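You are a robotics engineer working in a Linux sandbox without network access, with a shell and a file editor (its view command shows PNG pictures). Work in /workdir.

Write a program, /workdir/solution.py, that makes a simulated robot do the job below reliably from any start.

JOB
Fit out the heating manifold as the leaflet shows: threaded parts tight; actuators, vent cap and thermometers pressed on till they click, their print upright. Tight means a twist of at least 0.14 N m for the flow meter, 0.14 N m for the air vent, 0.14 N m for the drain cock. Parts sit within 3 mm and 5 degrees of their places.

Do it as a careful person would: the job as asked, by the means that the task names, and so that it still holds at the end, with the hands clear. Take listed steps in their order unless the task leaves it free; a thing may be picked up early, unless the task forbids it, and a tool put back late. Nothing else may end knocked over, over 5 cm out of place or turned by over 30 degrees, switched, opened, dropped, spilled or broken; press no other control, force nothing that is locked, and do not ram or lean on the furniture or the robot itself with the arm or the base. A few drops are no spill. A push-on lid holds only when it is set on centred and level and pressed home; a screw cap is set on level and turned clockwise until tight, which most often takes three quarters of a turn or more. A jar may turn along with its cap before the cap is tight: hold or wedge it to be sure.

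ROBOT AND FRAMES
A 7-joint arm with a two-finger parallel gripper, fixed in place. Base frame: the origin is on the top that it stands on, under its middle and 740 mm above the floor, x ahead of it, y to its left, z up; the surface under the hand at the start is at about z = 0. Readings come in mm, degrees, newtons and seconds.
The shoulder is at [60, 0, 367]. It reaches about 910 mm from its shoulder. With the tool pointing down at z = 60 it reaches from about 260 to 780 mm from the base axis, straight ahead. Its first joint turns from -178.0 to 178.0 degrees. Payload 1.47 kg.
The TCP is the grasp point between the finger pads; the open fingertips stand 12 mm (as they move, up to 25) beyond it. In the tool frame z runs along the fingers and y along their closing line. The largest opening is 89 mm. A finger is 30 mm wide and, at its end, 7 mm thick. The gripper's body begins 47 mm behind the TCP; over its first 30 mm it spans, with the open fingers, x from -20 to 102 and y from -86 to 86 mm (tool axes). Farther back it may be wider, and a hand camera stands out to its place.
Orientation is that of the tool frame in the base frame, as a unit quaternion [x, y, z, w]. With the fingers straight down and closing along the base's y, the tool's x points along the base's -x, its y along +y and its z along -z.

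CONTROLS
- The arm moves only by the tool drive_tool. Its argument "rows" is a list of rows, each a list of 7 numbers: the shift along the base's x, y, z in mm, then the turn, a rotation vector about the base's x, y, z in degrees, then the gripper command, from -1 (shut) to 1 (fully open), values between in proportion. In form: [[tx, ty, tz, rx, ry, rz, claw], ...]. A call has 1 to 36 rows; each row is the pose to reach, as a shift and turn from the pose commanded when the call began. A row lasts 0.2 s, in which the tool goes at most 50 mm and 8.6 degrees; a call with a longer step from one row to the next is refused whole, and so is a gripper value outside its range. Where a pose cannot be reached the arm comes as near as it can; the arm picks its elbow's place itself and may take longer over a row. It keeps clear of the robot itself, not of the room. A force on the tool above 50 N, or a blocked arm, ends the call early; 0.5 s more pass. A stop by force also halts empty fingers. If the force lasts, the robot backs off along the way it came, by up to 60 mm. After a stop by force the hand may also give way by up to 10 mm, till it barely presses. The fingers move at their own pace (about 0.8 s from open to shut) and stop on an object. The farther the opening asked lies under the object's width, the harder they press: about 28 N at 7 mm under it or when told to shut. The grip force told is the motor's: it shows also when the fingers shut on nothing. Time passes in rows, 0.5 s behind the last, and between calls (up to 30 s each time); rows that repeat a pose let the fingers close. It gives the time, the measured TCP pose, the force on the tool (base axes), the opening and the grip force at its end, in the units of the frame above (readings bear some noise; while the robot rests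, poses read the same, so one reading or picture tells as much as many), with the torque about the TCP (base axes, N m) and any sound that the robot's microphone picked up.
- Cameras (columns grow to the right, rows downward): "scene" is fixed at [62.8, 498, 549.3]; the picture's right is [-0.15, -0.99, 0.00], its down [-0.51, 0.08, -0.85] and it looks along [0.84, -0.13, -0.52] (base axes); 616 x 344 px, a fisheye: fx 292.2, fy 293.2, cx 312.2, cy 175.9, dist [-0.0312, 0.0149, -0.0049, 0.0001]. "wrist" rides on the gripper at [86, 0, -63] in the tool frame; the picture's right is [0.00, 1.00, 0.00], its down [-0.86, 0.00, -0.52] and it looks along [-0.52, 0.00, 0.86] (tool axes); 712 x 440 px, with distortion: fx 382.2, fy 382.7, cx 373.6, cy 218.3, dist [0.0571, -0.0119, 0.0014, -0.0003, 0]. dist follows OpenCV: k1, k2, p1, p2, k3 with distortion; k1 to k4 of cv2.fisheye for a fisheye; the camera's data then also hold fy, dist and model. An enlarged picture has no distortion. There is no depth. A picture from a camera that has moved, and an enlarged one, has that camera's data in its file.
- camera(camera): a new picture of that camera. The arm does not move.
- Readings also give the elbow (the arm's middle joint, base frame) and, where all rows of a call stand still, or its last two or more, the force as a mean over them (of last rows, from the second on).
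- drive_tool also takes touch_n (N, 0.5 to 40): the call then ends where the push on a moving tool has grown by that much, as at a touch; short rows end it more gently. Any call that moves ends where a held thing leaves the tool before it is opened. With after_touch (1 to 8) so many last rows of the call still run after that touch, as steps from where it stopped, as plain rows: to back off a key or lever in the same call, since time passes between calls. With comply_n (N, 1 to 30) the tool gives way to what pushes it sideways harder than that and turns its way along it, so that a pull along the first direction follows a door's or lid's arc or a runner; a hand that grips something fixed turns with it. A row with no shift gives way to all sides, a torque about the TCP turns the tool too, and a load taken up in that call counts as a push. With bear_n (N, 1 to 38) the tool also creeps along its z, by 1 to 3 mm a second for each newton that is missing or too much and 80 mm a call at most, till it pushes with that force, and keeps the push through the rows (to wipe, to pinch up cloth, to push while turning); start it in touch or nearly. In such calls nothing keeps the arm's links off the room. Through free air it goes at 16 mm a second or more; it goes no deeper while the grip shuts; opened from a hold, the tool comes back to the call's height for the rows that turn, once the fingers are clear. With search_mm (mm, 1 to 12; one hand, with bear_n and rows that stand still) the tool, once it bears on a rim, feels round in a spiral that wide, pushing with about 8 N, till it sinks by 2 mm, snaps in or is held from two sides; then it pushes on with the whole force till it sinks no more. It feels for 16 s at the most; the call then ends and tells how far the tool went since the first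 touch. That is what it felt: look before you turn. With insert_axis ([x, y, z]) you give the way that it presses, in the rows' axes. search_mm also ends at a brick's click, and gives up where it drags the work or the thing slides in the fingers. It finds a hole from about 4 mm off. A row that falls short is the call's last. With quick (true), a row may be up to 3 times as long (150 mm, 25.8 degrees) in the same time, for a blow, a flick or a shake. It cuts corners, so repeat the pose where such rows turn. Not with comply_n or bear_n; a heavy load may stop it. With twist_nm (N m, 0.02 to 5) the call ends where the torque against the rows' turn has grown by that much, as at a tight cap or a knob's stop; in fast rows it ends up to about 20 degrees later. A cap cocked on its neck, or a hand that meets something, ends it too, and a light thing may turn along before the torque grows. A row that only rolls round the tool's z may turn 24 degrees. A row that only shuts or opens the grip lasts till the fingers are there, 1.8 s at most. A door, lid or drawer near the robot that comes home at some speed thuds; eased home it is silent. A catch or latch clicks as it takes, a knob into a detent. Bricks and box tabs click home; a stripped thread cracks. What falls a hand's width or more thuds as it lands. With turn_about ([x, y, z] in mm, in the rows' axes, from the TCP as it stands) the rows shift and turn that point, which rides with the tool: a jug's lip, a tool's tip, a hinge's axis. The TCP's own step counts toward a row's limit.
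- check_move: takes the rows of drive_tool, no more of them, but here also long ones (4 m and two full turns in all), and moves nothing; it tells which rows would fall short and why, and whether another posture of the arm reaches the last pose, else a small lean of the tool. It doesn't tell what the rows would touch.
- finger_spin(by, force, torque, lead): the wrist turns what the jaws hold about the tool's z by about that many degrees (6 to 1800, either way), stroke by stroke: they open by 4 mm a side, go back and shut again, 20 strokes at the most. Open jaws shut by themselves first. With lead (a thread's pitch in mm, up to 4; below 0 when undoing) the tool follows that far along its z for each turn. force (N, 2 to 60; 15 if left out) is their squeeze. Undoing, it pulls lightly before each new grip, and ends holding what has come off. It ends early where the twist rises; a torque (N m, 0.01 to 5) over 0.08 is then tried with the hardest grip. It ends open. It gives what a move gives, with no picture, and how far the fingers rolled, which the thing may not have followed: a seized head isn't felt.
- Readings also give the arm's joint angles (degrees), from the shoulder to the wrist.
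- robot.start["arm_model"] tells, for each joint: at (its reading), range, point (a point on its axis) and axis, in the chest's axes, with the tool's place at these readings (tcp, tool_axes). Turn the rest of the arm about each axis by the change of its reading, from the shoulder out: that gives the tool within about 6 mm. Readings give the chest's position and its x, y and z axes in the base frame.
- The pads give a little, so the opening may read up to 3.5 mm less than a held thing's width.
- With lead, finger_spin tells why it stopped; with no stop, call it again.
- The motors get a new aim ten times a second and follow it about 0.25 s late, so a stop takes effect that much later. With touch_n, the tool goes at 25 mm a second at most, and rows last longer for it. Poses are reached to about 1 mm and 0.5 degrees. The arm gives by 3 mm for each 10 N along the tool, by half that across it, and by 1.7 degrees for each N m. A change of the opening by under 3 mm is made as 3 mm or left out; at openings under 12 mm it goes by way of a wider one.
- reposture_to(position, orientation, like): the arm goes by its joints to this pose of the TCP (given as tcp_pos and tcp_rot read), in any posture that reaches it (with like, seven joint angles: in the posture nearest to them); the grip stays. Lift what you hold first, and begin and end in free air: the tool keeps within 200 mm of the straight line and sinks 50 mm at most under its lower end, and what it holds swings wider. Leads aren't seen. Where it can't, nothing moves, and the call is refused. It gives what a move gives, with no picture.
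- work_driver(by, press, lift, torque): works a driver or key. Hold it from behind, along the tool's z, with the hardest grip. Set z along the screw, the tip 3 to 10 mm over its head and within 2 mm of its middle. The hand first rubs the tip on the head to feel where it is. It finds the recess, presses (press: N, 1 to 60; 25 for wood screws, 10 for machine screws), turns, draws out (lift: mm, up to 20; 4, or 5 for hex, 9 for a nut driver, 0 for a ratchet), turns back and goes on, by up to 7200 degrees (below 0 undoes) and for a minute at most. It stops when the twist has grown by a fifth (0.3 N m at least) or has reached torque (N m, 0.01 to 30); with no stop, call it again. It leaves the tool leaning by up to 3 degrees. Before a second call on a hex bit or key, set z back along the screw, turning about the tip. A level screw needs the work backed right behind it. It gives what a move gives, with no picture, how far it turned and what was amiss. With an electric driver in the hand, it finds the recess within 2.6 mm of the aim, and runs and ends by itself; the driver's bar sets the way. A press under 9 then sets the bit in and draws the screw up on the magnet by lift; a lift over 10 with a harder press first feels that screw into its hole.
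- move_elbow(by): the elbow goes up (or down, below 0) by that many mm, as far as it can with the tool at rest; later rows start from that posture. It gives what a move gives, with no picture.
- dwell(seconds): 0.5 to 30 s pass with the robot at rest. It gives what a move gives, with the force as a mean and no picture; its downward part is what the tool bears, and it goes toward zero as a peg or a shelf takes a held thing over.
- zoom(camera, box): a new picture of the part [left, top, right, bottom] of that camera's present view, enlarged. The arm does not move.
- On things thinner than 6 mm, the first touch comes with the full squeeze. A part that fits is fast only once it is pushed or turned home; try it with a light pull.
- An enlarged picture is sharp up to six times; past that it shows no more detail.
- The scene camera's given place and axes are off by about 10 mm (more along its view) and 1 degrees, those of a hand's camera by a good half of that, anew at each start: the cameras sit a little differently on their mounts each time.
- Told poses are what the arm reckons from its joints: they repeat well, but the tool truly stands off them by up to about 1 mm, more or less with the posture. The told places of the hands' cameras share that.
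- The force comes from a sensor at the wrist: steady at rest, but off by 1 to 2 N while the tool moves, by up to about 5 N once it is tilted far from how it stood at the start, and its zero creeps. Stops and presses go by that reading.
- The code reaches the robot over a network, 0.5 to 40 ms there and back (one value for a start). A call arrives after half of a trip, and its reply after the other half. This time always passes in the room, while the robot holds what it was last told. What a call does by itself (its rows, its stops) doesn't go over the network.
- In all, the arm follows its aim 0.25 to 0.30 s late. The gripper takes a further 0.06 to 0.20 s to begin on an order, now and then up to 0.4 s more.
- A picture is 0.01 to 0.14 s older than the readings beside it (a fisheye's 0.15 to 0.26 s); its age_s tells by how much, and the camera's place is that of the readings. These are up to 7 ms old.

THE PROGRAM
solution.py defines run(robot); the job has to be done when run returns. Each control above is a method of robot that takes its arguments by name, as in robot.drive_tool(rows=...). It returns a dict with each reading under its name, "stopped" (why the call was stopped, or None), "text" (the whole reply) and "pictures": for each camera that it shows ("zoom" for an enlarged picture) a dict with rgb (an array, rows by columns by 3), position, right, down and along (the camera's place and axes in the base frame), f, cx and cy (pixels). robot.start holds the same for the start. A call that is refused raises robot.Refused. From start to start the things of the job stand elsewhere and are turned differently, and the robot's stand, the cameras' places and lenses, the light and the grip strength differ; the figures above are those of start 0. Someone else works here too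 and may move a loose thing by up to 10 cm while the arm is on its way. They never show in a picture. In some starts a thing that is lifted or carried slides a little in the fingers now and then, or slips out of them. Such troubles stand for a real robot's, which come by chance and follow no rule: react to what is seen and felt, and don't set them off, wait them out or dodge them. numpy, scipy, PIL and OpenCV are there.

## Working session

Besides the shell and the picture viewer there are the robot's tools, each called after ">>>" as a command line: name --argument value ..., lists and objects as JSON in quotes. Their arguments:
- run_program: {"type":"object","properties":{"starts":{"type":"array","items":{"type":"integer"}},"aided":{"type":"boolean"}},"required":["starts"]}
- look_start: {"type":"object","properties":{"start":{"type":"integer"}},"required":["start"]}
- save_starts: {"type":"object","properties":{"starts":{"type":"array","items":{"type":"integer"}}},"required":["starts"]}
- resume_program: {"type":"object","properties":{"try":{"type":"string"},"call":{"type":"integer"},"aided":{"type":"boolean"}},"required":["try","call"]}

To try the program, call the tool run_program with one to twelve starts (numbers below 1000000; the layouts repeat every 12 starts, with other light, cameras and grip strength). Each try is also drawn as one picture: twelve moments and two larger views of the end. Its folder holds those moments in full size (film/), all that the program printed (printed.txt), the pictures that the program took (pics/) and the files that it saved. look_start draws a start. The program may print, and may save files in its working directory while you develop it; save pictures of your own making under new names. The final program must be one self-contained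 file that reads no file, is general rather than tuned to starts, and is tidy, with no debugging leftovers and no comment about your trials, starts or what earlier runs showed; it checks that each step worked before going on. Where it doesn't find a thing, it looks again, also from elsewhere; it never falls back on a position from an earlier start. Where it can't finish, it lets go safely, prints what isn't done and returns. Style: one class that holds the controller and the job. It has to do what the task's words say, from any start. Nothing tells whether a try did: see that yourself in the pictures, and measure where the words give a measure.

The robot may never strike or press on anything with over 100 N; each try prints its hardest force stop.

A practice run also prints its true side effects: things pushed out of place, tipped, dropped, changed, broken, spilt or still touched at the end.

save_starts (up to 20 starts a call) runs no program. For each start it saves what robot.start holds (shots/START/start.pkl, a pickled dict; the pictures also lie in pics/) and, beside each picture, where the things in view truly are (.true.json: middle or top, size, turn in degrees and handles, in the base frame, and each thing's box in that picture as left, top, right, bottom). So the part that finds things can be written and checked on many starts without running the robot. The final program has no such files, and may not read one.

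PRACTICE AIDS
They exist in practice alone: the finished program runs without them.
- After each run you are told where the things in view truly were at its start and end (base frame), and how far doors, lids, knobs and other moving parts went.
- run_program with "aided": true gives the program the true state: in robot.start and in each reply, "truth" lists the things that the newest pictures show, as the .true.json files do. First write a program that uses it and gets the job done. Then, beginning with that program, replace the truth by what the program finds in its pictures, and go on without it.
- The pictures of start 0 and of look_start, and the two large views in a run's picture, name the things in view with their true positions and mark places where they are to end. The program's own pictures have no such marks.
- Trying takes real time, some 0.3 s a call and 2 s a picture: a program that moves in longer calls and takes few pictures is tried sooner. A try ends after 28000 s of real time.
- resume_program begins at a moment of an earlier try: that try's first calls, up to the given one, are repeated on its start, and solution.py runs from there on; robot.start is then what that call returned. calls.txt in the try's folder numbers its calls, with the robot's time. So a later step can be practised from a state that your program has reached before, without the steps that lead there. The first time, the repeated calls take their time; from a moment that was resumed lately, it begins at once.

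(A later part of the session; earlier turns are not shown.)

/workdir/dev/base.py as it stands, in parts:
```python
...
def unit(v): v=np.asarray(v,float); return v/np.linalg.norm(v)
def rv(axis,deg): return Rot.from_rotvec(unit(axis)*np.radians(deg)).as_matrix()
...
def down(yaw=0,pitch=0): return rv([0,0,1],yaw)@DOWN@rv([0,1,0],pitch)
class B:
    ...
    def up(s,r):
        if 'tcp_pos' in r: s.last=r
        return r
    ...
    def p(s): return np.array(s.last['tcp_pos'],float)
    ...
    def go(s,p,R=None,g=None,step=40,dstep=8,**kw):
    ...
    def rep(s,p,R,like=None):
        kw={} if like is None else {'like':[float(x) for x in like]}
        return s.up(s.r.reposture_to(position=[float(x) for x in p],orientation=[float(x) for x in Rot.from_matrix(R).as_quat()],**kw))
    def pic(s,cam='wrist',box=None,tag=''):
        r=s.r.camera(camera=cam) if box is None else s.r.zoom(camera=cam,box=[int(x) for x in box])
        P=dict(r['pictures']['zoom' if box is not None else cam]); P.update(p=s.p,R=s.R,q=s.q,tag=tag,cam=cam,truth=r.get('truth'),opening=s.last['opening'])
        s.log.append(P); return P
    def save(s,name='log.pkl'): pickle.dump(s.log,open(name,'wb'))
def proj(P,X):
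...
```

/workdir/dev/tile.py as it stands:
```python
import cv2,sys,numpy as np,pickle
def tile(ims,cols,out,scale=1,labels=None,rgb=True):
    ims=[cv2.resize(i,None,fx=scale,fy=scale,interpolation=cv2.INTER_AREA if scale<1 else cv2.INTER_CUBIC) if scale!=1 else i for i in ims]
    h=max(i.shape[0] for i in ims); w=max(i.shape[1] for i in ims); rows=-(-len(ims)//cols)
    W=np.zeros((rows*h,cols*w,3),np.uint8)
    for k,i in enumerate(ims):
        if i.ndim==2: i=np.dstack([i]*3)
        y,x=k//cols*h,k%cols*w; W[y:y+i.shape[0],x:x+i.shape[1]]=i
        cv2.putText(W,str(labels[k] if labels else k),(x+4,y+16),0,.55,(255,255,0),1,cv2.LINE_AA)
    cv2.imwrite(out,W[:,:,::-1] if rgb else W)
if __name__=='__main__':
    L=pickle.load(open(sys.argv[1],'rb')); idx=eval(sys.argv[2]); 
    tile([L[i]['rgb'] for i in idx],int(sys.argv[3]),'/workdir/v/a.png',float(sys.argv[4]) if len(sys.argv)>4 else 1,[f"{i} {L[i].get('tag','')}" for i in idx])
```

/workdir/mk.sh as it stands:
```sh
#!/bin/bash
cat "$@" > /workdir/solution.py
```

View /workdir/v/a.png

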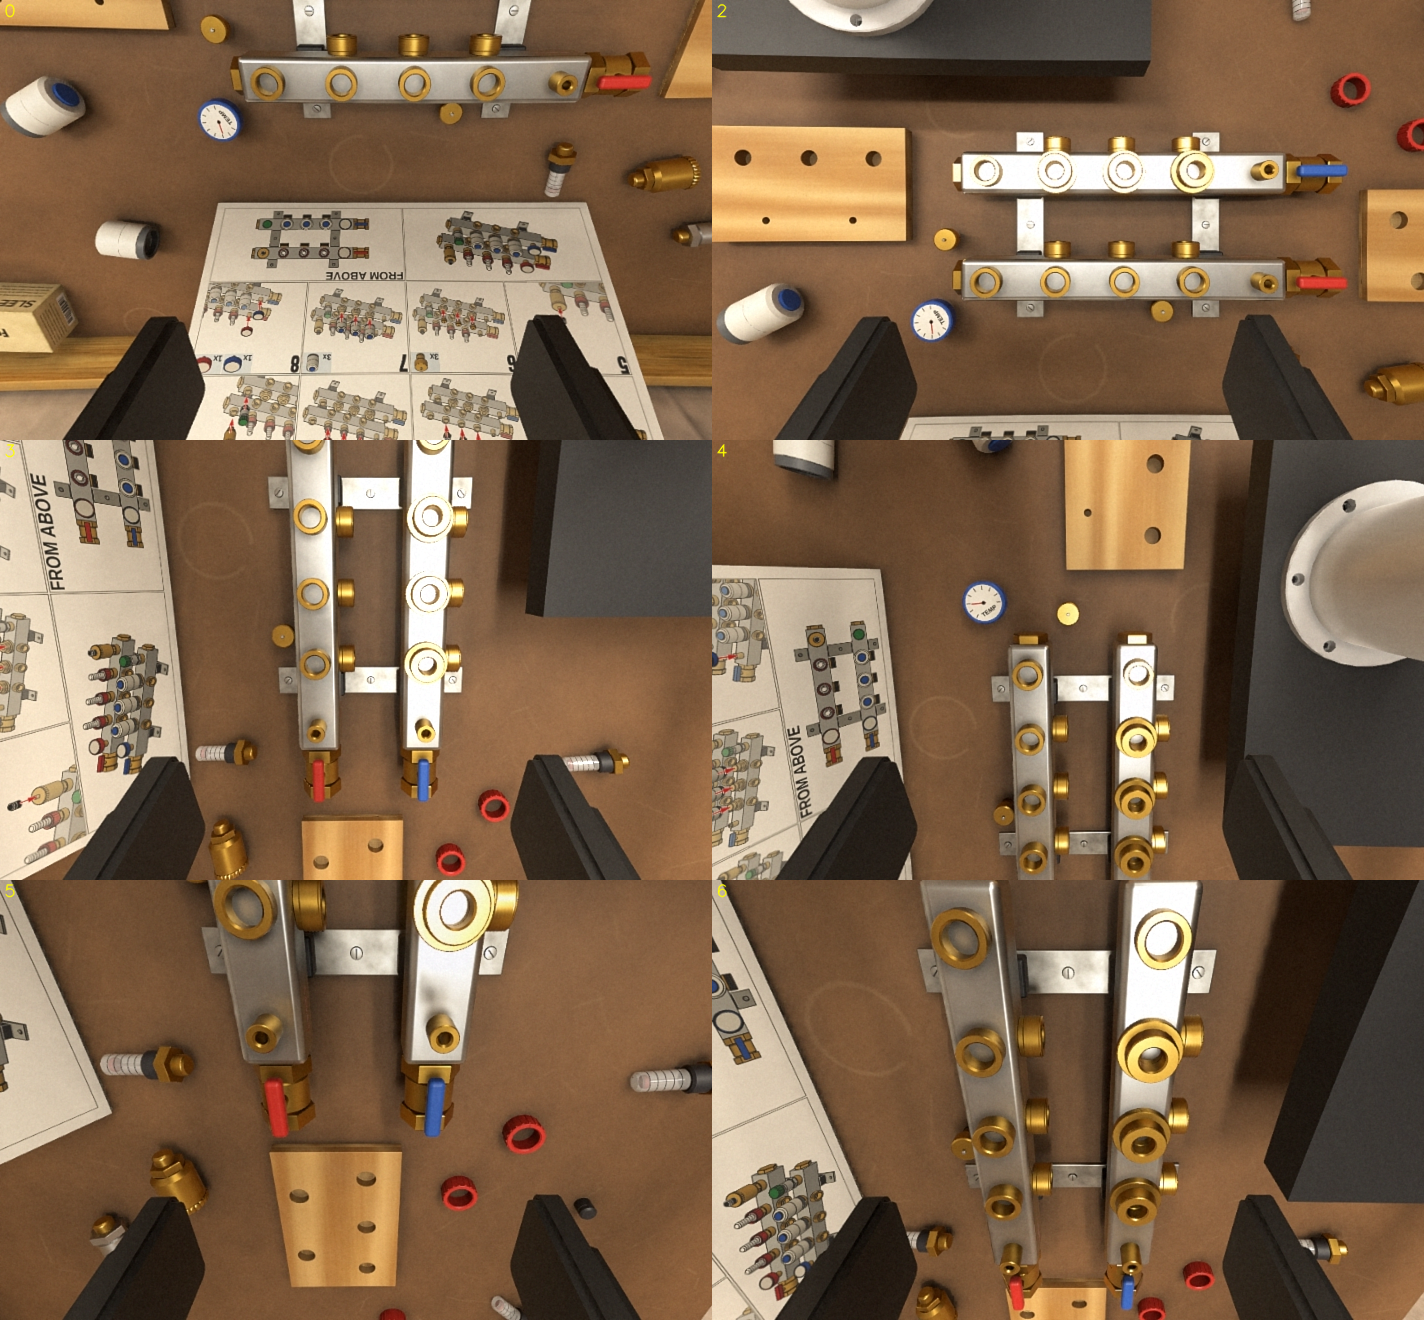

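```bash
cd /workdir; python3 dev/tile.py runs/004_start11/log.pkl "[9,12,15,10,13,16]" 3 0.75
```

```text
(no output)
```

View /workdir/v/a.png

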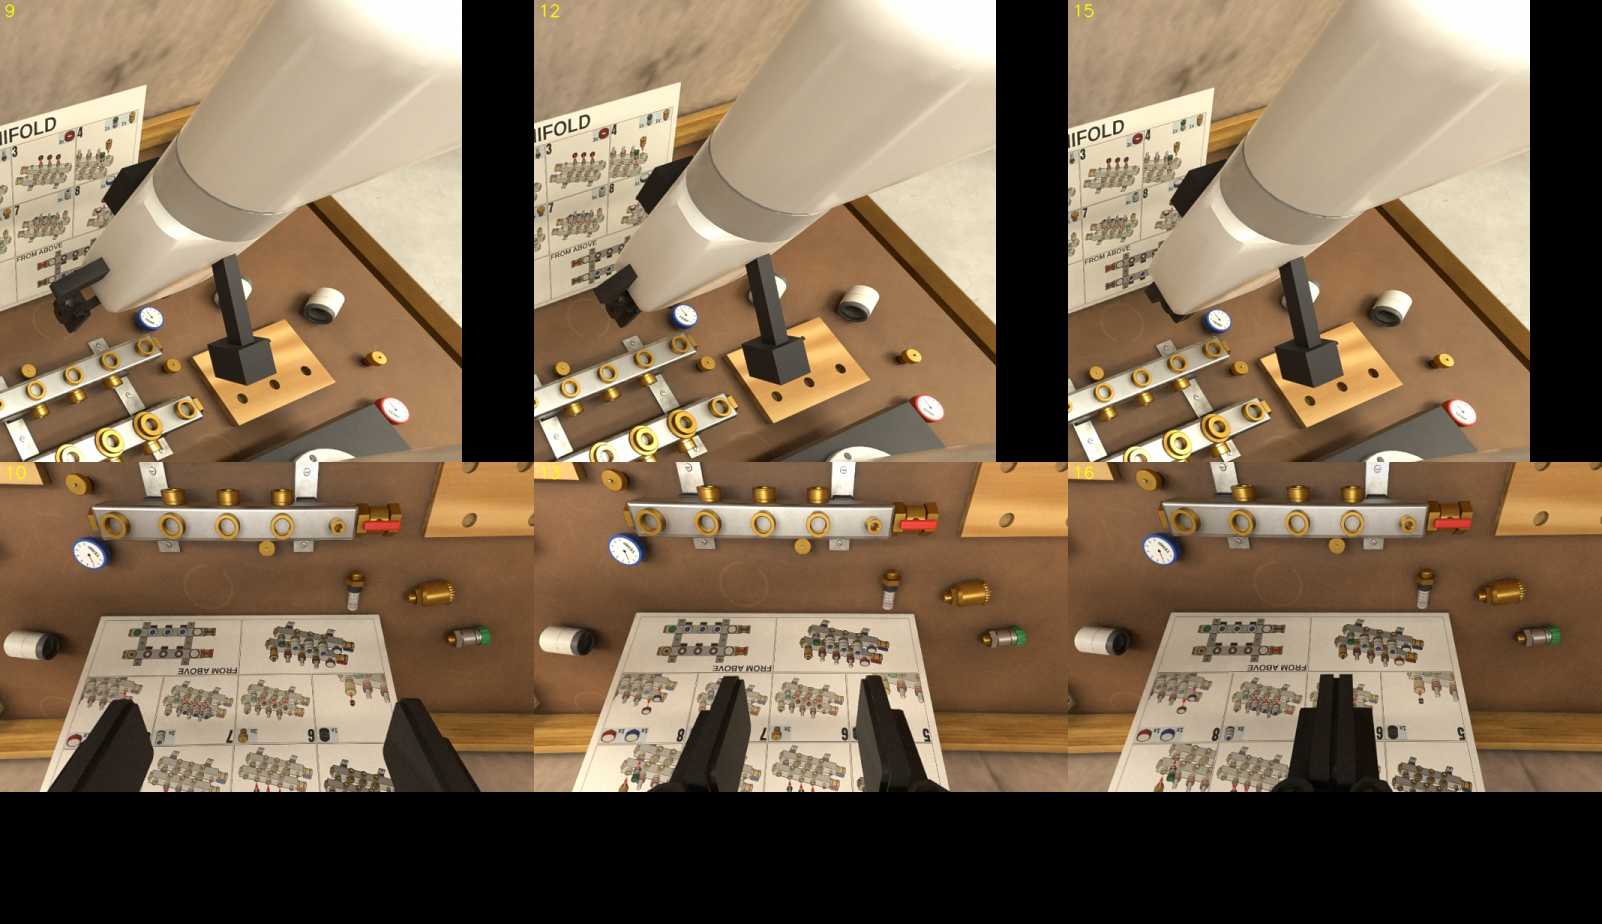

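```bash
cd /workdir; cat > dev/kin.py <<'E'
class Kin:
    def __init__(s,start):
        m=start['arm_model']; C=np.array(start['chest axes'],float).T; o=np.array(start['chest position'],float)
        s.at=np.array(m['at']); s.lo,s.hi=np.array(m['range']).T
        s.ax=np.array([unit(C@a) for a in m['axis']]); s.pt=np.array([C@p+o for p in m['point']])
        s.tcp=C@m['tcp']+o; s.Rt=Rot.from_matrix(C@np.array(m['tool_axes']).T).as_matrix()
    def fk(s,q):
        R=np.eye(3); t=np.zeros(3); P=[];A=[]
        for i in range(7):
            P.append(R@s.pt[i]+t); A.append(R@s.ax[i])
            r=Rot.from_rotvec(s.ax[i]*np.radians(q[i]-s.at[i])).as_matrix()
            t=R@(s.pt[i]-r@s.pt[i])+t; R=R@r
        return R@s.tcp+t,R@s.Rt,np.array(P),np.array(A)
    def ik(s,p,R,q0,ref=None):
        q=np.array(q0,float)
        for it in range(100):
            x,Rx,P,A=s.fk(q); e=np.r_[(p-x)/300,Rot.from_matrix(R@Rx.T).as_rotvec()]
            J=np.r_[np.cross(A,x-P).T/300,A.T]; Ji=J.T@np.linalg.inv(J@J.T+1e-4*np.eye(6)); d=Ji@e
            if it<70:
                g=np.radians(-q*np.array([0,0,1,0,1,0,0.]))*.3; d+=g-Ji@(J@g)
            d*=min(1,.4/max(1e-9,np.abs(d).max())); q=np.clip(q+np.degrees(d),s.lo+3,s.hi-3)
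        return q,np.linalg.norm(e)*300
    def solve(s,p,R):
        a=np.degrees(np.arctan2(p[1],p[0]-60)); best=None
        for q7 in (-120,0,120):
            q,e=s.ik(np.array(p,float),R,[a,0,0,70,0,70,q7]); c=e*100+abs(q[2])+abs(q[4])+.2*abs(q[6])
            if best is None or c<best[0]: best=(c,q,e)
        return best[1],best[2]
E
cat > dev/t.py <<'E'
exec(open('/workdir/dev/base.py').read()); exec(open('/workdir/dev/kin.py').read())
np.set_printoptions(precision=2,suppress=True,linewidth=200)
for s in (0,5,11):
    d=pickle.load(open(f'/workdir/shots/{s}/start.pkl','rb')); K=Kin(d)
    x,R,P,A=K.fk(np.zeros(7)); print(x,R.ravel()); print(P.ravel(),A.ravel())
L=pickle.load(open('/workdir/runs/004_start11/log.pkl','rb'))
for P in L[:9]:
    x,R,_,_=K.fk(P['q']); print(x-P['p'],np.degrees(Rot.from_matrix(R@P['R'].T).as_rotvec()), P['R'].T@(P['position']-P['p']), P['R'].T@P['along'], P['R'].T@P['right'])
for yaw in (0,90,180,-90):
    print(K.solve([230,55,130],down(yaw)))
E
python3 dev/t.py
```

```text
[ -40.93    0.03 1249.31] [-1.  0. -0. -0. -1. -0. -0. -0.  1.]
[  60.      0.1   366.9    60.      0.1   366.9    59.97    0.09  659.98  112.48    0.07  659.97   34.98    0.1  1002.53   34.98    0.1  1002.53  -40.95    0.07 1099.51] [ 0.  0.  1. -0.  1.  0. -0.  0.  1. -0.  1.  0.  0. -0.  1.  0.  1.  0. -0. -0.  1.]
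[ -40.92   -0.01 1249.39] [-1. -0. -0.  0. -1.  0. -0.  0.  1.]
[  60.2    -0.01  367.1    60.2    -0.01  367.1    60.21   -0.03  660.16  112.65   -0.    660.11   35.07   -0.   1002.57   35.07   -0.   1002.57  -40.94    0.01 1099.59] [ 0.  0.  1.  0.  1.  0.  0.  0.  1.  0.  1. -0. -0.  0.  1.  0.  1. -0. -0.  0.  1.]
[ -41.13   -0.14 1249.34] [-1.  0. -0. -0. -1. -0. -0. -0.  1.]
[  60.     -0.08  367.     60.     -0.08  367.     60.02   -0.03  660.05  112.53   -0.02  660.02   34.98   -0.03 1002.48   34.98   -0.03 1002.48  -41.09   -0.12 1099.54] [ 0.  0.  1. -0.  1.  0. -0.  0.  1. -0.  1. -0. -0.  0.  1. -0.  1.  0. -0. -0.  1.]
[0.02 0.06 0.09] [0.13 0.07 0.01] [ 86.77   0.37 -63.77] [-0.52  0.    0.86] [ 0.  1. -0.]
[-0.41 -0.17 -0.28] [-0.06  0.06  0.06] [ 87.22   0.71 -63.22] [-0.52  0.    0.86] [ 0.  1. -0.]
[-0.11  0.1   0.34] [0.1  0.1  0.01] [ 87.05   0.77 -63.46] [-0.52  0.    0.86] [ 0.  1. -0.]
[-0.14  0.06 -0.17] [-0.    0.03  0.01] [ 85.68   0.71 -64.01] [-0.52 -0.    0.86] [-0.  1.  0.]
[ 0.24 -0.28 -0.26] [-0.05  0.02  0.02] [ 85.53   0.59 -63.79] [-0.52  0.    0.86] [ 0.  1. -0.]
[ 0.28 -0.12  0.06] [-0.03  0.06 -0.08] [ 85.53   1.05 -63.66] [-0.52  0.    0.86] [-0.  1. -0.]
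[-0.36 -0.45 -0.3 ] [-0.08  0.08 -0.02] [ 85.35   0.73 -63.61] [-0.52  0.    0.86] [-0.  1. -0.]
[-0.36 -0.45 -0.3 ] [-0.08  0.08 -0.02] [-366.25   31.07 -500.56] [ 0.17 -0.43  0.89] [ 0.94  0.35 -0.01]
[-0.31  0.16 -0.27] [-0.1  -0.02  0.14] [ 106.43  249.72 -371.78] [-0.44 -0.16  0.88] [ 0.34 -0.94 -0.  ]
(array([ -4.94, -47.27,  48.32, 178.  ,  51.84,  44.25, 170.06]), np.float64(75.93781311522868))
(array([ 17.94, -45.84,   0.01, 178.  ,   0.02,  37.42, 107.95]), np.float64(119.61285975525617))
(array([ 17.94, -45.88,   0.01, 178.  ,   0.02,  37.45,  17.95]), np.float64(119.74895420570235))
(array([ 17.92, -45.88,   0.01, 178.  ,   0.02,  37.45, -72.07]), np.float64(119.75802448130283))
```

```bash
cd /workdir; cat > dev/kin.py <<'E'
def Ry(a):
    c,s=np.cos(a),np.sin(a); o,z=np.ones_like(c),np.zeros_like(c); return np.stack([c,z,s,z,o,z,-s,z,c],-1).reshape(*np.shape(c),3,3)
def Rz(a):
    c,s=np.cos(a),np.sin(a); o,z=np.ones_like(c),np.zeros_like(c); return np.stack([c,-s,z,s,c,z,z,z,o],-1).reshape(*np.shape(c),3,3)
SH=np.array([60.,0,367]); UP=np.array([52.5,0,293]); FO=np.array([-77.5,0,342.5]); HA=np.array([-76,0,246.8]); FL=np.diag([-1.,-1,1])
LO=np.array([-175,-116,-175,-3,-175,-95,-175.]); HI=np.array([175,118,175,181,175,178,175.])
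def fk(q):
    q=np.radians(q).T; R3=Rz(q[0])@Ry(q[1])@Rz(q[2]); E=SH+R3@UP; R4=R3@Ry(q[3]); W=E+R4@FO; R6=R4@Rz(q[4])@Ry(q[5])
    return W+R6@HA,R6@Rz(q[6])@FL,E,W
def ik(p,R,q7=np.arange(-170,171,2.5)):
    q7=np.radians(q7); R6=R@FL@Rz(-q7); d=p-R6@HA-SH; lu,lf=np.linalg.norm(UP),np.linalg.norm(FO)
    with np.errstate(invalid='ignore'):
        q4=np.arctan2(UP[0],UP[2])-np.arctan2(FO[0],FO[2])+np.arccos(((d*d).sum(1)-lu*lu-lf*lf)/(2*lu*lf))
        d4=Ry(-q4)@UP+FO; d6=np.einsum('nij,ni->nj',R6,d); out=[]
        for s in (1,-1):
            q6=np.arctan2(-d6[:,0],d6[:,2])+s*np.arccos(d4[:,2]/np.hypot(d6[:,0],d6[:,2]))
            R5=R6@Ry(-q6); d5=np.einsum('nij,ni->nj',R5,d); q5=np.arctan2(-d5[:,1]/d4[:,0],d5[:,0]/d4[:,0]); R3=R5@Rz(-q5)@Ry(-q4)
            for t in (1,-1):
                out.append(np.c_[np.arctan2(t*R3[:,1,2],t*R3[:,0,2]),t*np.arccos(np.clip(R3[:,2,2],-1,1)),np.arctan2(t*R3[:,2,1],-t*R3[:,2,0]),q4,q5,q6,q7])
        Q=np.degrees(np.vstack(out)); Q[:,5]=(Q[:,5]+180)%360-180
        return Q[((Q>LO+3)&(Q<HI-3)).all(1)]
def nice(p,R):
    Q=ik(np.asarray(p,float),R)
    if not len(Q): return None
    E=fk(Q)[2]; c=-E[:,2]*.3+np.abs(Q[:,2])*.5+np.abs(Q[:,4])*.3+np.maximum(0,Q[:,3]-160)*3+np.maximum(0,np.abs(Q[:,6])-120)
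    return Q[np.argmin(c)]
CAMP=np.array([86,0,-63.]); CAMR=np.array([[0,1,0],[-.8557,0,-.5175],[-.5175,0,.8557]]).T
def lookat(X,dist,yaw,pitch):
    R=down(yaw,pitch); c=np.asarray(X,float)-dist*(R@CAMR@unit([0,-.15,1])); return c-R@CAMP,R
def goto(b,p,R):
    q=nice(p,R)
    if q is None: print('no ik',p); return False
    t=time.time(); c=b.last['clock']
    try: r=b.rep(p,R,q)
    except b.r.Refused as e: print('refused',np.round(p),np.round(q),e); return False
    print('rep',np.round(p),np.round(b.p-p,1),np.round(q),'dq',np.round(np.abs(b.q-q).max(),1),r['stopped'],round(r['clock']-c,1),round(time.time()-t,1)); return True
def zoomat(b,X,half,tag=''):
    P=dict(position=b.p+b.R@CAMP,right=b.R@CAMR[:,0],down=b.R@CAMR[:,1],along=b.R@CAMR[:,2],f=382.2,cx=373.6,cy=218.3)
    u=proj(P,X)[0]; return b.pic('wrist',[u[0]-half*1.6,u[1]-half,u[0]+half*1.6,u[1]+half],tag)
E
cat > dev/e1.py <<'E'
def run(robot):
    b=B(robot)
    items=[('meter',[416,366,11]),('vent',[420,473,17]),('cock',[462,568,14]),('ring',[177,496,7]),('cap',[59,514,7]),('insert',[280,31,15]),('thermo',[357,20,15]),('act',[348,-137,20]),('act',[278,-263,20]),('act',[499,-115,20])]
    for n,X in items:
        az=np.degrees(np.arctan2(X[1],X[0]-60))
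        for d,pitch in ((330,22),(330,-15)):
            if goto(b,*lookat(X,d+(60 if pitch<0 else 0),az+(0 if pitch>0 else 0),pitch)): zoomat(b,X,45,n)
    goto(b,[330,160,330],down(0,0))
    for yaw,pitch in ((0,25),(60,20),(-60,20),(150,25),(-150,25),(90,-5),(-90,-5)):
        if goto(b,*lookat([270,160,60],330,yaw,pitch)):
            b.pic(tag='man')
    print(b.last['text'])
    b.save()
E
./mk.sh dev/base.py dev/kin.py dev/e1.py
```

```text
(no output)
```

>>> run_program --starts '[11]' --aided true

```text
start 11: the program ran to its end; ended at 101 s after 47 calls; force stops 0; side effects: none; picture: runs/005_start11/film.png
truly, at the start (base frame, mm): lock ring middle [177.0, 496.0, 7.0], turned 39.0 degrees; valve insert middle [349.0, 241.0, 15.0], turned 70.0 degrees; lock ring middle [231.0, 699.0, 7.0], turned -74.0 degrees; valve insert middle [280.0, 31.0, 15.0], turned 87.0 degrees; lock ring middle [132.0, 430.0, 7.0], turned 149.0 degrees; valve insert middle [178.0, -273.0, 15.0], turned -117.0 degrees; flow meter middle [31.0, 377.0, 11.0], turned 8.0 degrees; valve actuator middle [499.0, -115.0, 20.0], turned 79.0 degrees; flow meter middle [416.0, 366.0, 11.0], turned 3.0 degrees; valve actuator middle [278.0, -263.0, 20.0], turned 116.0 degrees; flow meter middle [96.0, 678.0, 11.0], turned -42.0 degrees; valve actuator middle [348.0, -137.0, 20.0], turned -63.0 degrees; red thermometer middle [109.0, -228.0, 15.0], turned -154.0 degrees; blue thermometer middle [357.0, 20.0, 15.0], turned -147.0 degrees; air vent middle [420.0, 473.0, 17.0], turned 1.0 degrees; vent cap middle [59.0, 514.0, 7.0], turned -28.0 degrees
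truly, at the end (base frame, mm): lock ring middle [177.0, 496.0, 7.0], turned 39.0 degrees; valve insert middle [349.0, 241.0, 15.0], turned 70.0 degrees; lock ring middle [231.0, 699.0, 7.0], turned -74.0 degrees; valve insert middle [280.0, 31.0, 15.0], turned 87.0 degrees; lock ring middle [132.0, 430.0, 7.0], turned 149.0 degrees; valve insert middle [178.0, -273.0, 15.0], turned -117.0 degrees; flow meter middle [31.0, 377.0, 11.0], turned 8.0 degrees; valve actuator middle [499.0, -115.0, 20.0], turned 79.0 degrees; flow meter middle [416.0, 366.0, 11.0], turned 3.0 degrees; valve actuator middle [278.0, -263.0, 20.0], turned 116.0 degrees; flow meter middle [96.0, 678.0, 11.0], turned -42.0 degrees; valve actuator middle [348.0, -137.0, 20.0], turned -63.0 degrees; red thermometer middle [109.0, -228.0, 15.0], turned -154.0 degrees; blue thermometer middle [357.0, 20.0, 15.0], turned -147.0 degrees; air vent middle [420.0, 473.0, 17.0], turned 1.0 degrees; vent cap middle [59.0, 514.0, 7.0], turned -28.0 degrees
] dq 2.2 None 7.4 3.0
rep [145. 361. 277.] [-0.1  0.3 -0.2] [  94.  -27.  -18.  155.  -13.   36. -170.] dq 0.3 None 7.4 2.7
rep [ 59. 566. 246.] [ 0.   0.5 -0.6] [107.  47. -29.  65.  18.  95. 170.] dq 3.5 None 7.4 2.7
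rep [ 59. 375. 277.] [-0.5 -0.2 -0.1] [ 72. -26.  18. 154.  13.  36. 170.] dq 0.2 None 2.5 1.0
rep [332.  38. 254.] [ 0.4 -0.3 -0.1] [  50.  -18.  -40.  142.  -10.   75. -170.] dq 1.8 None 7.4 2.7
refused [143.  12. 285.] [ -18.  -70.    2.  169. -172.  -68.  -28.] it found no way there; nothing moved
rep [409.  24. 254.] [-0.3 -0.3  0.2] [  20.   31.  -23.   97. -170.  -76.  -10.] dq 1.9 None 4.0 1.6
refused [219.  11. 285.] [ -11.  -47.    6.  160. -171.  -53.  -15.] it found no way there; nothing moved
rep [ 395. -160.  259.] [ 0.1  0.7 -0.2] [ -11.   35.  -22.   90. -170.  -79.  -10.] dq 1.8 None 2.1 0.8
refused [223. -77. 290.] [ -41.  -42.    7.  156. -171.  -51.  -15.] it found no way there; nothing moved
rep [ 311. -303.  259.] [ 0.   1.2 -0.5] [ -40.   39.  -16.   82. -172.  -82.   -7.] dq 0.6 None 1.4 0.5
rep [ 189. -156.  290.] [-0.   0.1 -0.1] [-36. -36.  -7. 153. 171. -48.  12.] dq 3.2 None 8.3 3.0
rep [ 550. -128.  259.] [-0.3 -0.2 -0.2] [ -39.   32.   32.   87.  -14.   87. -170.] dq 0.9 None 4.6 1.6
rep [365. -80. 290.] [-0.6  0.1 -0.4] [ -42.  -13.   23.  134. -171.  -43.  -10.] dq 1.5 None 4.1 1.4
rep [330 160 330] [-0.5  0.  -0.3] [  35.  -31.   -4.  145.   -2.   66. -148.] dq 1.4 None 5.0 1.7
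rep [335. 160. 296.] [ 0.1  0.3 -0.2] [  25.   -8.   -2.  130.    9.   82. -160.] dq 0.6 None 1.2 0.5
rep [292. 198. 301.] [-0.5 -0.1  0.1] [ 37. -14.   7. 134.  -4.  79. 165.] dq 1.0 None 7.1 2.5
rep [292. 122. 301.] [-0.4 -0.4 -0.3] [  14.  -37.   -2.  155.   19.   70. -115.] dq 1.0 None 6.3 2.2
rep [214. 192. 296.] [-0.3 -0.3 -0.2] [ 72. -43.   1. 160. -25.  71. 112.] dq 2.5 None 5.2 1.9
refused [214. 128. 296.] [  81.  -49.   -9.  162.  149.  -52. -120.] it found no way there; nothing moved
rep [270.  98. 297.] [ 0.2 -0.5  0.2] [ 22. -53.  -1. 163.   4.  68. 110.] dq 0.3 None 1.8 0.7
rep [270. 222. 297.] [ 0.  -0.2  0.2] [ 48. -28.   1. 148.  -3.  64. -40.] dq 1.0 None 3.7 1.3
clock: 100.9
tcp_pos: [270.0, 221.7, 297.3]
tcp_rot: [0.706, 0.707, -0.03, 0.031]
wrist_force: [-0.1, 0.1, 0.3]
torque: [-0.02, -0.02, -0.01]
opening: 88.9
finger_force: 0.1
joint angles: [48.5, -27.9, 0.3, 147.6, -3.5, 64.0, -39.7]
elbow: [0.0, -68.0, 651.0]
chest position: [-0.0, -0.1, 367.0]
chest axes: [[1.0, 0.0, 0.0], [0.0, 1.0, 0.0], [0.0, 0.0, 1.0]]
```

```bash
cd /workdir; python3 - <<'E'
import pickle,sys
sys.path.insert(0,'dev'); from tile import tile
L=pickle.load(open('runs/005_start11/log.pkl','rb'))
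print([(i,p['tag'],p['rgb'].shape,round(p['f'])) for i,p in enumerate(L)])
I=[p for p in L if p['tag']!='man']
tile([p['rgb'][20:420,130:580] for p in I],4,'v/a.png',0.95,[f"{i} {p['tag']}" for i,p in enumerate(I)])
E
```

```text
[(0, 'meter', (443, 712, 3), 1887), (1, 'meter', (443, 712, 3), 1887), (2, 'vent', (443, 712, 3), 1889), (3, 'cock', (443, 712, 3), 1887), (4, 'ring', (443, 712, 3), 1889), (5, 'ring', (443, 712, 3), 1887), (6, 'cap', (443, 712, 3), 1887), (7, 'cap', (443, 712, 3), 1887), (8, 'insert', (443, 712, 3), 1889), (9, 'thermo', (443, 712, 3), 1887), (10, 'act', (443, 712, 3), 1889), (11, 'act', (443, 712, 3), 1887), (12, 'act', (443, 712, 3), 1887), (13, 'act', (443, 712, 3), 1887), (14, 'act', (443, 712, 3), 1887), (15, 'man', (440, 712, 3), 382), (16, 'man', (440, 712, 3), 382), (17, 'man', (440, 712, 3), 382), (18, 'man', (440, 712, 3), 382), (19, 'man', (440, 712, 3), 382), (20, 'man', (440, 712, 3), 382)]
```

View /workdir/v/a.png

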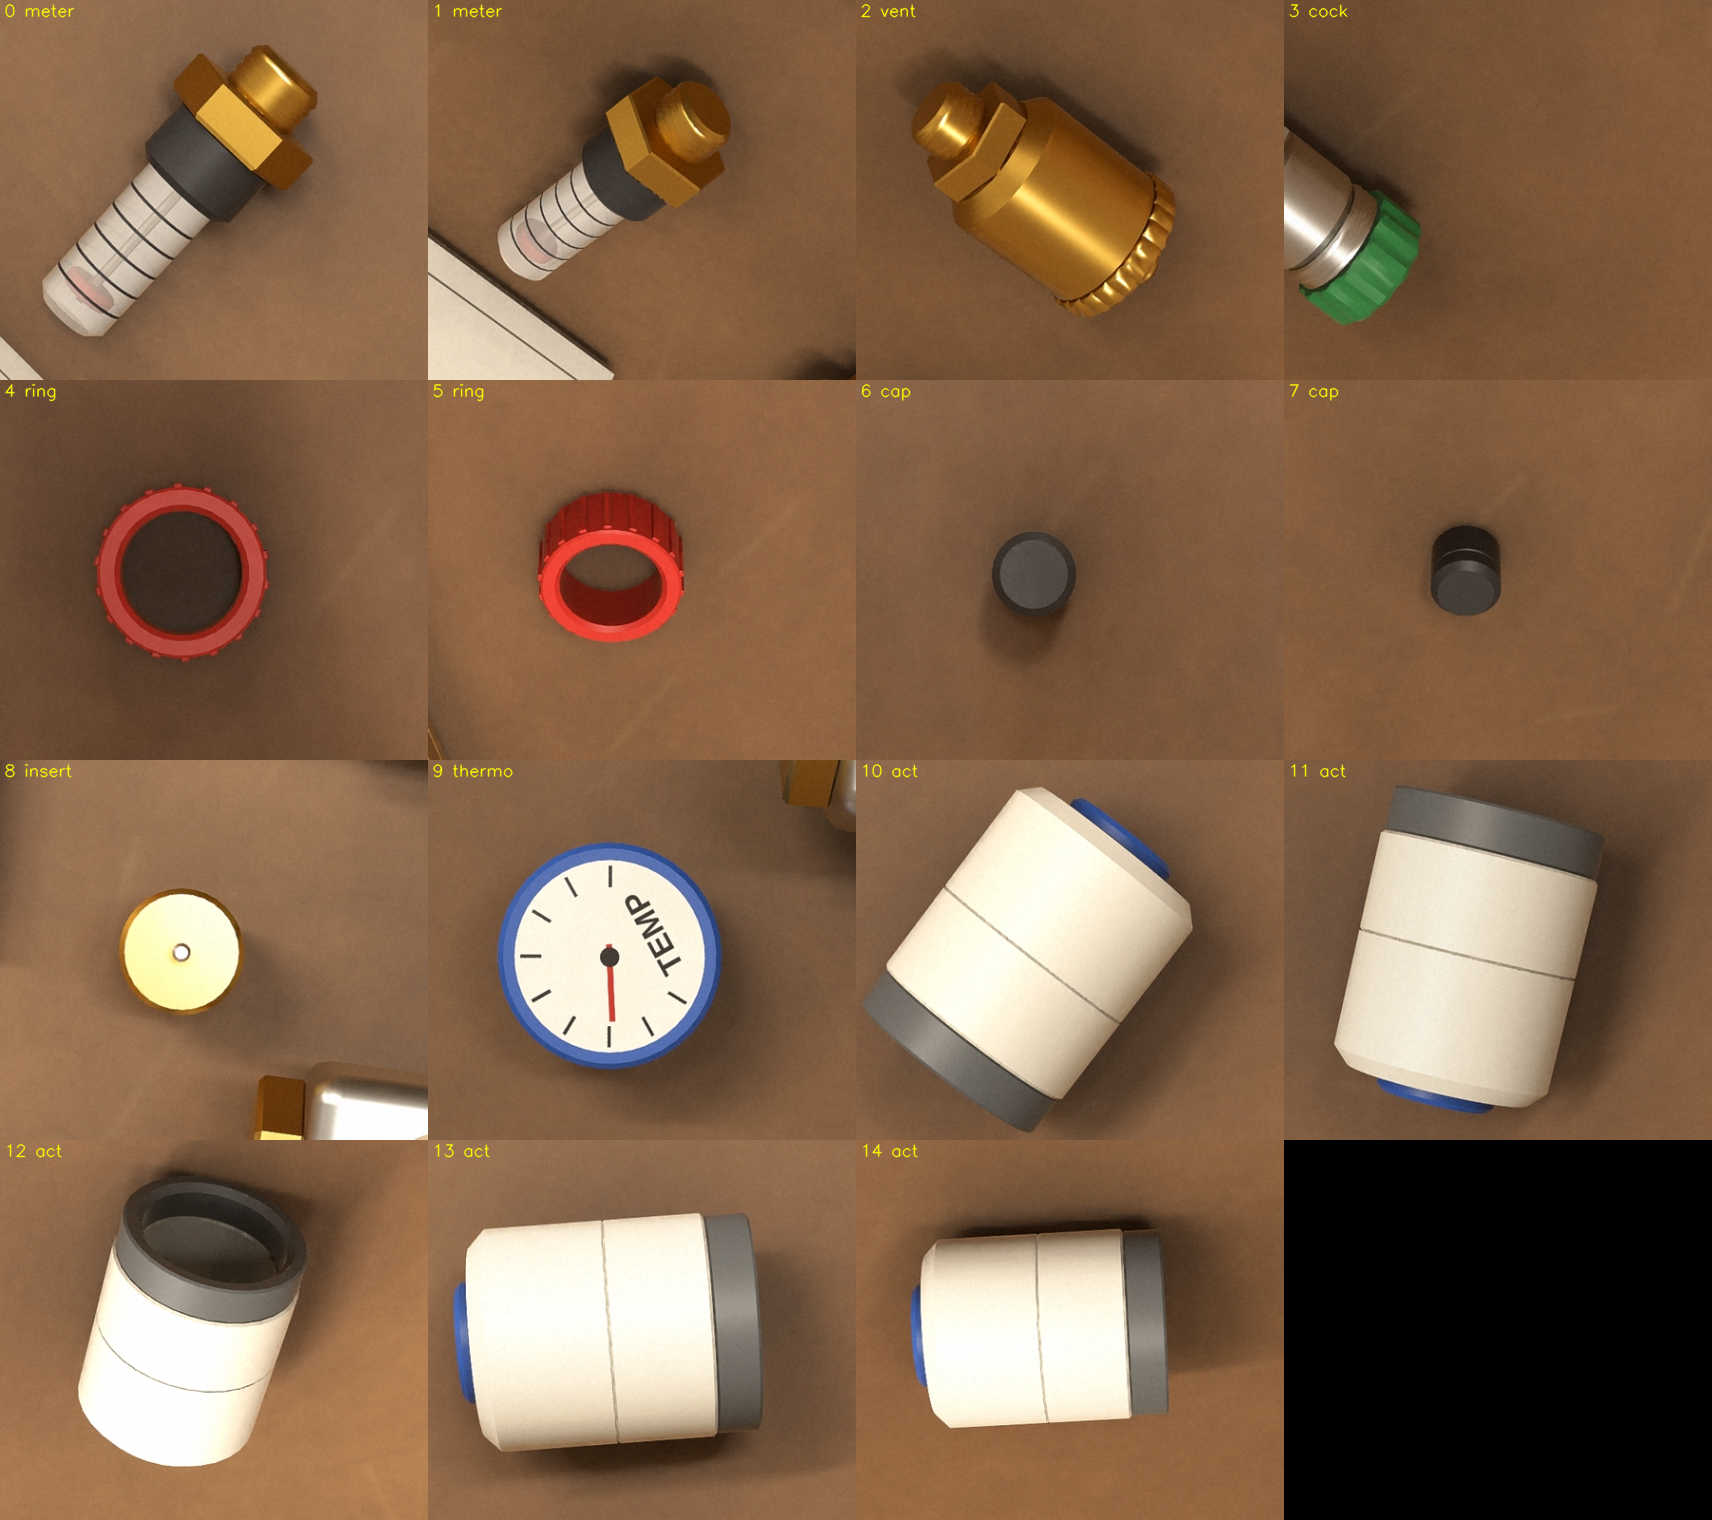

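```bash
cd /workdir; cat > dev/t.py <<'E'
exec(open('/workdir/dev/base.py').read())
np.set_printoptions(precision=1,suppress=True,linewidth=200)
L=pickle.load(open('/workdir/runs/004_start11/log.pkl','rb'))
def ray(P,u):
    K=np.array([[P['f'],0,P['cx']],[0,P.get('fy',P['f']),P['cy']],[0,0,1]])
    x=cv2.undistortPoints(np.array([[u]],float),K,np.array(P.get('dist',np.zeros(5))))[0,0]
    return unit(x[0]*P['right']+x[1]*P['down']+P['along'])
def tri(obs):
    A=np.zeros((3,3));b=np.zeros(3)
    for i,u in obs:
        d=ray(L[i],u);M=np.eye(3)-np.outer(d,d);A+=M;b+=M@L[i]['position']
    return np.linalg.solve(A,b)
print('vent port',tri([(0,(266,83)),(2,(274,282)),(4,(315,235)),(6,(249,58))]))
print('m3',tri([(0,(341,83)),(2,(343,282)),(4,(318,301)),(6,(267,174)),(3,(309,76))]))
print('m1',tri([(0,(487,83)),(2,(482,282)),(6,(291,321)),(3,(314,224))]))
print('thermo red',tri([(0,(566,84)),(2,(557,282)),(6,(298,387)),(3,(315,294)),(5,(261,157))]))
print('cock port',tri([(2,(274,171)),(4,(426,234)),(6,(452,58))]))
print('valve',tri([(2,(343,171)),(4,(425,301)),(6,(439,176)),(3,(431,76))]))
print('thermo blue',tri([(2,(559,170)),(6,(420,387)),(3,(425,294)),(5,(443,157))]))
print('plate corner',tri([(2,(439,61)),(3,(545,176)),(6,(577,321))]))
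print('plate corner low',tri([(2,(433,75)),(3,(527,173)),(6,(553,282))]))
print('leaflet corner',tri([(0,(218,203)),(2,(198,418)),(4,(168,129))]))
print('screw',tri([(2,(318,225)),(4,(371,249)),(6,(356,92)),(3,(370,53))]))
print('insert',tri([(0,(213,30)),(2,(233,239)),(4,(356,174))]))
print('handle tip',tri([(2,(634,283)),(5,(280,255)),(3,(318,360))]))
E
python3 dev/t.py
cat > dev/e1.py <<'E'
def run(robot):
    b=B(robot)
    for yaw,pitch in ((0,31),(80,0),(-80,0),(170,0),(40,10),(-40,10),(130,15),(-130,15)):
        if goto(b,*lookat([285,160,60],340,yaw,pitch)):
            b.pic(tag='man')
            for y in (60,160,260): zoomat(b,[270,y,55],62,'manz')
    for n,X,yaw,pitch in (('insert',[280,31,15],90,-35),('thermo',[357,20,15],90,-35),('ring',[177,496,7],90,-30),('cap',[59,514,7],90,-30),('valve',[230,160,65],-90,-30),('cock',[420,560,14],0,31),('vent',[420,473,17],0,31),('meter',[31,377,11],90,31),('act',[499,-115,20],0,31)):
        X=np.array(X,float)
        if n in('insert','thermo'): yaw=90; 
        if goto(b,*lookat(X,400 if pitch<0 else 330,yaw,pitch)): zoomat(b,X,38 if n!='cock' else 60,n)
    for yaw in (0,90):
      for g in (1,-.3):
        goto(b,[330,300,450],down(0,-60)@rv([0,0,1],yaw)); b.go(b.p,g=g); b.up(robot.dwell(seconds=1))
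        P=robot.start['pictures']['scene']; u=proj(P,b.p-b.R[:,2]*50)[0]
        b.pic('scene',[u[0]-130,u[1]-130,u[0]+130,u[1]+130],'hand')
    b.save()
E
./mk.sh dev/base.py dev/kin.py dev/e1.py
```

```text
vent port [313.1  77.4  80.5]
m3 [315.5 137.1  73.9]
m1 [316.3 256.5  65.6]
thermo red [315.6 316.9  75.8]
cock port [222.8  77.9  77.1]
valve [222.9 138.1  73.9]
thermo blue [221.8 319.5  74.1]
plate corner [142.1 213.5 105.6]
plate corner low [141.2 214.1  71.9]
leaflet corner [452.6  -9.8  21.5]
screw [270.3 108.3  13.1]
insert [279.8  29.7  40.5]
handle tip [314.6 378.8  78.3]
```

>>> run_program --starts '[11]' --aided true

```text
start 11: the program crashed; ended at 9 s after 8 calls; force stops 0; side effects: none; picture: runs/006_start11/film.png
truly, at the start (base frame, mm): lock ring middle [177.0, 496.0, 7.0], turned 39.0 degrees; valve insert middle [349.0, 241.0, 15.0], turned 70.0 degrees; lock ring middle [231.0, 699.0, 7.0], turned -74.0 degrees; valve insert middle [280.0, 31.0, 15.0], turned 87.0 degrees; lock ring middle [132.0, 430.0, 7.0], turned 149.0 degrees; valve insert middle [178.0, -273.0, 15.0], turned -117.0 degrees; flow meter middle [31.0, 377.0, 11.0], turned 8.0 degrees; valve actuator middle [499.0, -115.0, 20.0], turned 79.0 degrees; flow meter middle [416.0, 366.0, 11.0], turned 3.0 degrees; valve actuator middle [278.0, -263.0, 20.0], turned 116.0 degrees; flow meter middle [96.0, 678.0, 11.0], turned -42.0 degrees; valve actuator middle [348.0, -137.0, 20.0], turned -63.0 degrees; red thermometer middle [109.0, -228.0, 15.0], turned -154.0 degrees; blue thermometer middle [357.0, 20.0, 15.0], turned -147.0 degrees; air vent middle [420.0, 473.0, 17.0], turned 1.0 degrees; vent cap middle [59.0, 514.0, 7.0],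 turned -28.0 degrees
truly, at the end (base frame, mm): lock ring middle [177.0, 496.0, 7.0], turned 39.0 degrees; valve insert middle [349.0, 241.0, 15.0], turned 70.0 degrees; lock ring middle [231.0, 699.0, 7.0], turned -74.0 degrees; valve insert middle [280.0, 31.0, 15.0], turned 87.0 degrees; lock ring middle [132.0, 430.0, 7.0], turned 149.0 degrees; flow meter middle [31.0, 377.0, 11.0], turned 8.0 degrees; valve actuator middle [499.0, -115.0, 20.0], turned 79.0 degrees; flow meter middle [416.0, 366.0, 11.0], turned 3.0 degrees; flow meter middle [96.0, 678.0, 11.0], turned -42.0 degrees; valve actuator middle [348.0, -137.0, 20.0], turned -63.0 degrees; red thermometer middle [109.0, -228.0, 15.0], turned -154.0 degrees; blue thermometer middle [357.0, 20.0, 15.0], turned -147.0 degrees; air vent middle [420.0, 473.0, 17.0], turned 1.0 degrees; vent cap middle [59.0, 514.0, 7.0], turned -28.0 degrees; drain cock middle [496.0, 549.0, 14.0], turned -80.0 degrees; leaflet middle [555.0, 200.0, 133.0], turned -90.0 degrees
rep [376. 160. 298.] [-0.   0.2 -0.2] [  10.    4.   10.  117.   10.   89. -162.] dq 1.6 None 2.4 0.9
rep [277. 116. 311.] [-0.2 -0.7 -0.7] [ 27. -47.   1. 157.   1.  69. 128.] dq 1.0 None 6.5 2.5
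Traceback (most recent call last):
  File "solution.py", line 94, in run
    for y in (60,160,260): zoomat(b,[270,y,55],62,'manz')
                           ~~~~~~^^^^^^^^^^^^^^^^^^^^^^^^
  File "solution.py", line 88, in zoomat
    u=proj(P,X)[0]; return b.pic('wrist',[u[0]-half*1.6,u[1]-half,u[0]+half*1.6,u[1]+half],tag)
                           ~~~~~^^^^^^^^^^^^^^^^^^^^^^^^^^^^^^^^^^^^^^^^^^^^^^^^^^^^^^^^^^^^^^^
  File "solution.py", line 37, in pic
    r=s.r.camera(camera=cam) if box is None else s.r.zoom(camera=cam,box=[int(x) for x in box])
                                                 ~~~~~~~~^^^^^^^^^^^^^^^^^^^^^^^^^^^^^^^^^^^^^^
Refused: -27 is not a number from 0 to 440
```

```bash
cd /workdir; python3 - <<'E'
s=open('dev/kin.py').read()
s=s.replace("u=proj(P,X)[0]; return","u=proj(P,X)[0]; u=np.clip(u,[half*1.6,half],[712-half*1.6,440-half]); return")
open('dev/kin.py','w').write(s)
s=open('dev/e1.py').read()
s=s.replace("[420,560,14]","[496,549,14]").replace("u=proj(P,b.p-b.R[:,2]*50)[0]","u=np.clip(proj(P,b.p-b.R[:,2]*50)[0],130,[486,214])").replace("[330,300,450],down(0,-60)@","[420,330,400],down(0,-60)@")
open('dev/e1.py','w').write(s)
E
./mk.sh dev/base.py dev/kin.py dev/e1.py
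```

```text
(no output)
```

>>> run_program --starts '[11]' --aided true

```text
start 11: the program ran to its end; ended at 82 s after 70 calls; force stops 1, the hardest at 75 N; side effects: none; picture: runs/007_start11/film.png
truly, at the start (base frame, mm): lock ring middle [177.0, 496.0, 7.0], turned 39.0 degrees; valve insert middle [349.0, 241.0, 15.0], turned 70.0 degrees; lock ring middle [231.0, 699.0, 7.0], turned -74.0 degrees; valve insert middle [280.0, 31.0, 15.0], turned 87.0 degrees; lock ring middle [132.0, 430.0, 7.0], turned 149.0 degrees; valve insert middle [178.0, -273.0, 15.0], turned -117.0 degrees; flow meter middle [31.0, 377.0, 11.0], turned 8.0 degrees; valve actuator middle [499.0, -115.0, 20.0], turned 79.0 degrees; flow meter middle [416.0, 366.0, 11.0], turned 3.0 degrees; valve actuator middle [278.0, -263.0, 20.0], turned 116.0 degrees; flow meter middle [96.0, 678.0, 11.0], turned -42.0 degrees; valve actuator middle [348.0, -137.0, 20.0], turned -63.0 degrees; red thermometer middle [109.0, -228.0, 15.0], turned -154.0 degrees; blue thermometer middle [357.0, 20.0, 15.0], turned -147.0 degrees; air vent middle [420.0, 473.0, 17.0], turned 1.0 degrees; vent cap middle [59.0, 514.0, 7.0], turned -28.0 degrees
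truly, at the end (base frame, mm): lock ring middle [177.0, 496.0, 7.0], turned 39.0 degrees; valve insert middle [349.0, 241.0, 15.0], turned 70.0 degrees; lock ring middle [231.0, 699.0, 7.0], turned -74.0 degrees; lock ring middle [132.0, 430.0, 7.0], turned 149.0 degrees; flow meter middle [31.0, 377.0, 11.0], turned 8.0 degrees; valve actuator middle [499.0, -115.0, 20.0], turned 79.0 degrees; flow meter middle [416.0, 366.0, 11.0], turned 3.0 degrees; flow meter middle [96.0, 678.0, 11.0], turned -42.0 degrees; air vent middle [420.0, 473.0, 17.0], turned 1.0 degrees; vent cap middle [59.0, 514.0, 7.0], turned -28.0 degrees; drain cock middle [496.0, 549.0, 14.0], turned -80.0 degrees; leaflet middle [581.0, 188.0, 133.0], turned -90.0 degrees
rep [376. 160. 298.] [-0.  -0.3  0. ] [  10.    4.   10.  117.   10.   89. -162.] dq 13.3 None 2.2 0.9
rep [277. 116. 311.] [-0.1 -0.3 -0.2] [ 27. -47.   1. 157.   1.  69. 128.] dq 1.0 None 6.6 2.4
rep [277. 204. 311.] [ 0.1  0.4 -0. ] [ 42. -34.   1. 150.   1.  64. -58.] dq 0.4 None 4.4 1.6
rep [329. 152. 311.] [ 0.  -0.5  0.1] [ 31. -31.  -1. 148.  -1.  63.  40.] dq 0.9 None 2.8 1.0
rep [285. 160. 315.] [ 0.4 -0.1  0.3] [ 21. -30.  13. 145.   5.  75. 170.] dq 0.7 None 3.4 1.3
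rep [285. 160. 315.] [ 0.4  0.1 -0.4] [  29.  -36.   -1.  151.    9.   69. -115.] dq 0.6 None 6.4 2.8
rep [271. 177. 314.] [ 0.2 -0.4  0.2] [ 51. -37.   0. 152. -16.  69. 108.] dq 2.8 None 5.2 2.1
rep [271. 143. 314.] [ 0.1 -0.1 -0.2] [ 30. -61.   0. 167.   6.  60. -22.] dq 0.2 None 3.4 1.3
rep [ 280. -200.  227.] [-0.5  0.2 -0.3] [-114.   -2.   57.  137.   20.   76.   22.] dq 3.2 None 3.7 1.5
rep [ 357. -211.  227.] [0.1 0.3 0. ] [-55.   9.   7. 125.  22.  75.  30.] dq 1.8 None 2.0 0.8
rep [177. 284. 238.] [-0.2 -0.1 -0. ] [  37.  -16.    1.  156. -128.  -30.  -95.] dq 0.3 None 4.2 1.9
rep [ 59. 302. 238.] [-0.3  0.3  0.5] [117. -25. -12. 157. 145. -21.  45.] dq 0.7 None 6.2 2.4
rep [230. 372. 296.] [-0.2 -0.1  0.2] [ 76.  13.  -5. 105.  -8.  90. -18.] dq 2.5 None 3.8 1.5
no ik [585.28652563 549.         242.19782868]
no ik [509.28652563 473.         245.19782868]
rep [ 31. 466. 239.] [-0.1  0.4 -0.3] [  75.   32.   23.   89.   -8.   92. -170.] dq 2.4 None 3.7 1.5
rep [ 588. -115.  248.] [-48.  300.5  -9. ] [ -9.  47.  -1.  61.  -4. 103. 170.] dq 108.2 the force on the tool passed its limit at 75 N (the readings are from after the stop); the commanded pose is now the measured one 5.0 2.4
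rep [420 330 400] [-0.2  0.2 -0.3] [ 40. -16.  16. 138. -73.  45. -72.] dq 1.1 None 3.5 1.4
rep [420 330 400] [ 0.1  0.1 -0.4] [ 40. -16.  16. 138. -73.  45. -72.] dq 1.1 None 0.8 0.3
rep [420 330 400] [-0.3  0.5 -0.1] [ 40. -16.  16. 138. -73.  45.  18.] dq 2.5 None 2.5 1.0
rep [420 330 400] [-0.3  0.5 -0.1] [ 40. -16.  16. 138. -73.  45.  18.] dq 2.5 None 0.8 0.3
```

```bash
cd /workdir; python3 - <<'E'
import pickle,sys
sys.path.insert(0,'dev'); from tile import tile
L=pickle.load(open('runs/007_start11/log.pkl','rb'))
print([(i,p['tag']) for i,p in enumerate(L)][30:])
I=[32,33,34,35,36,37]
tile([L[i]['rgb'][:,100:612] for i in I],3,'v/a.png',1,[f"{i} {L[i]['tag']}" for i in I])
I=[39,40,41,42]
tile([L[i]['rgb'] for i in I],4,'v/b.png',.7,[f"{i} {L[i]['tag']}" for i in I])
E
```

```text
[(30, 'manz'), (31, 'manz'), (32, 'insert'), (33, 'thermo'), (34, 'ring'), (35, 'cap'), (36, 'valve'), (37, 'meter'), (38, 'act'), (39, 'hand'), (40, 'hand'), (41, 'hand'), (42, 'hand')]
```

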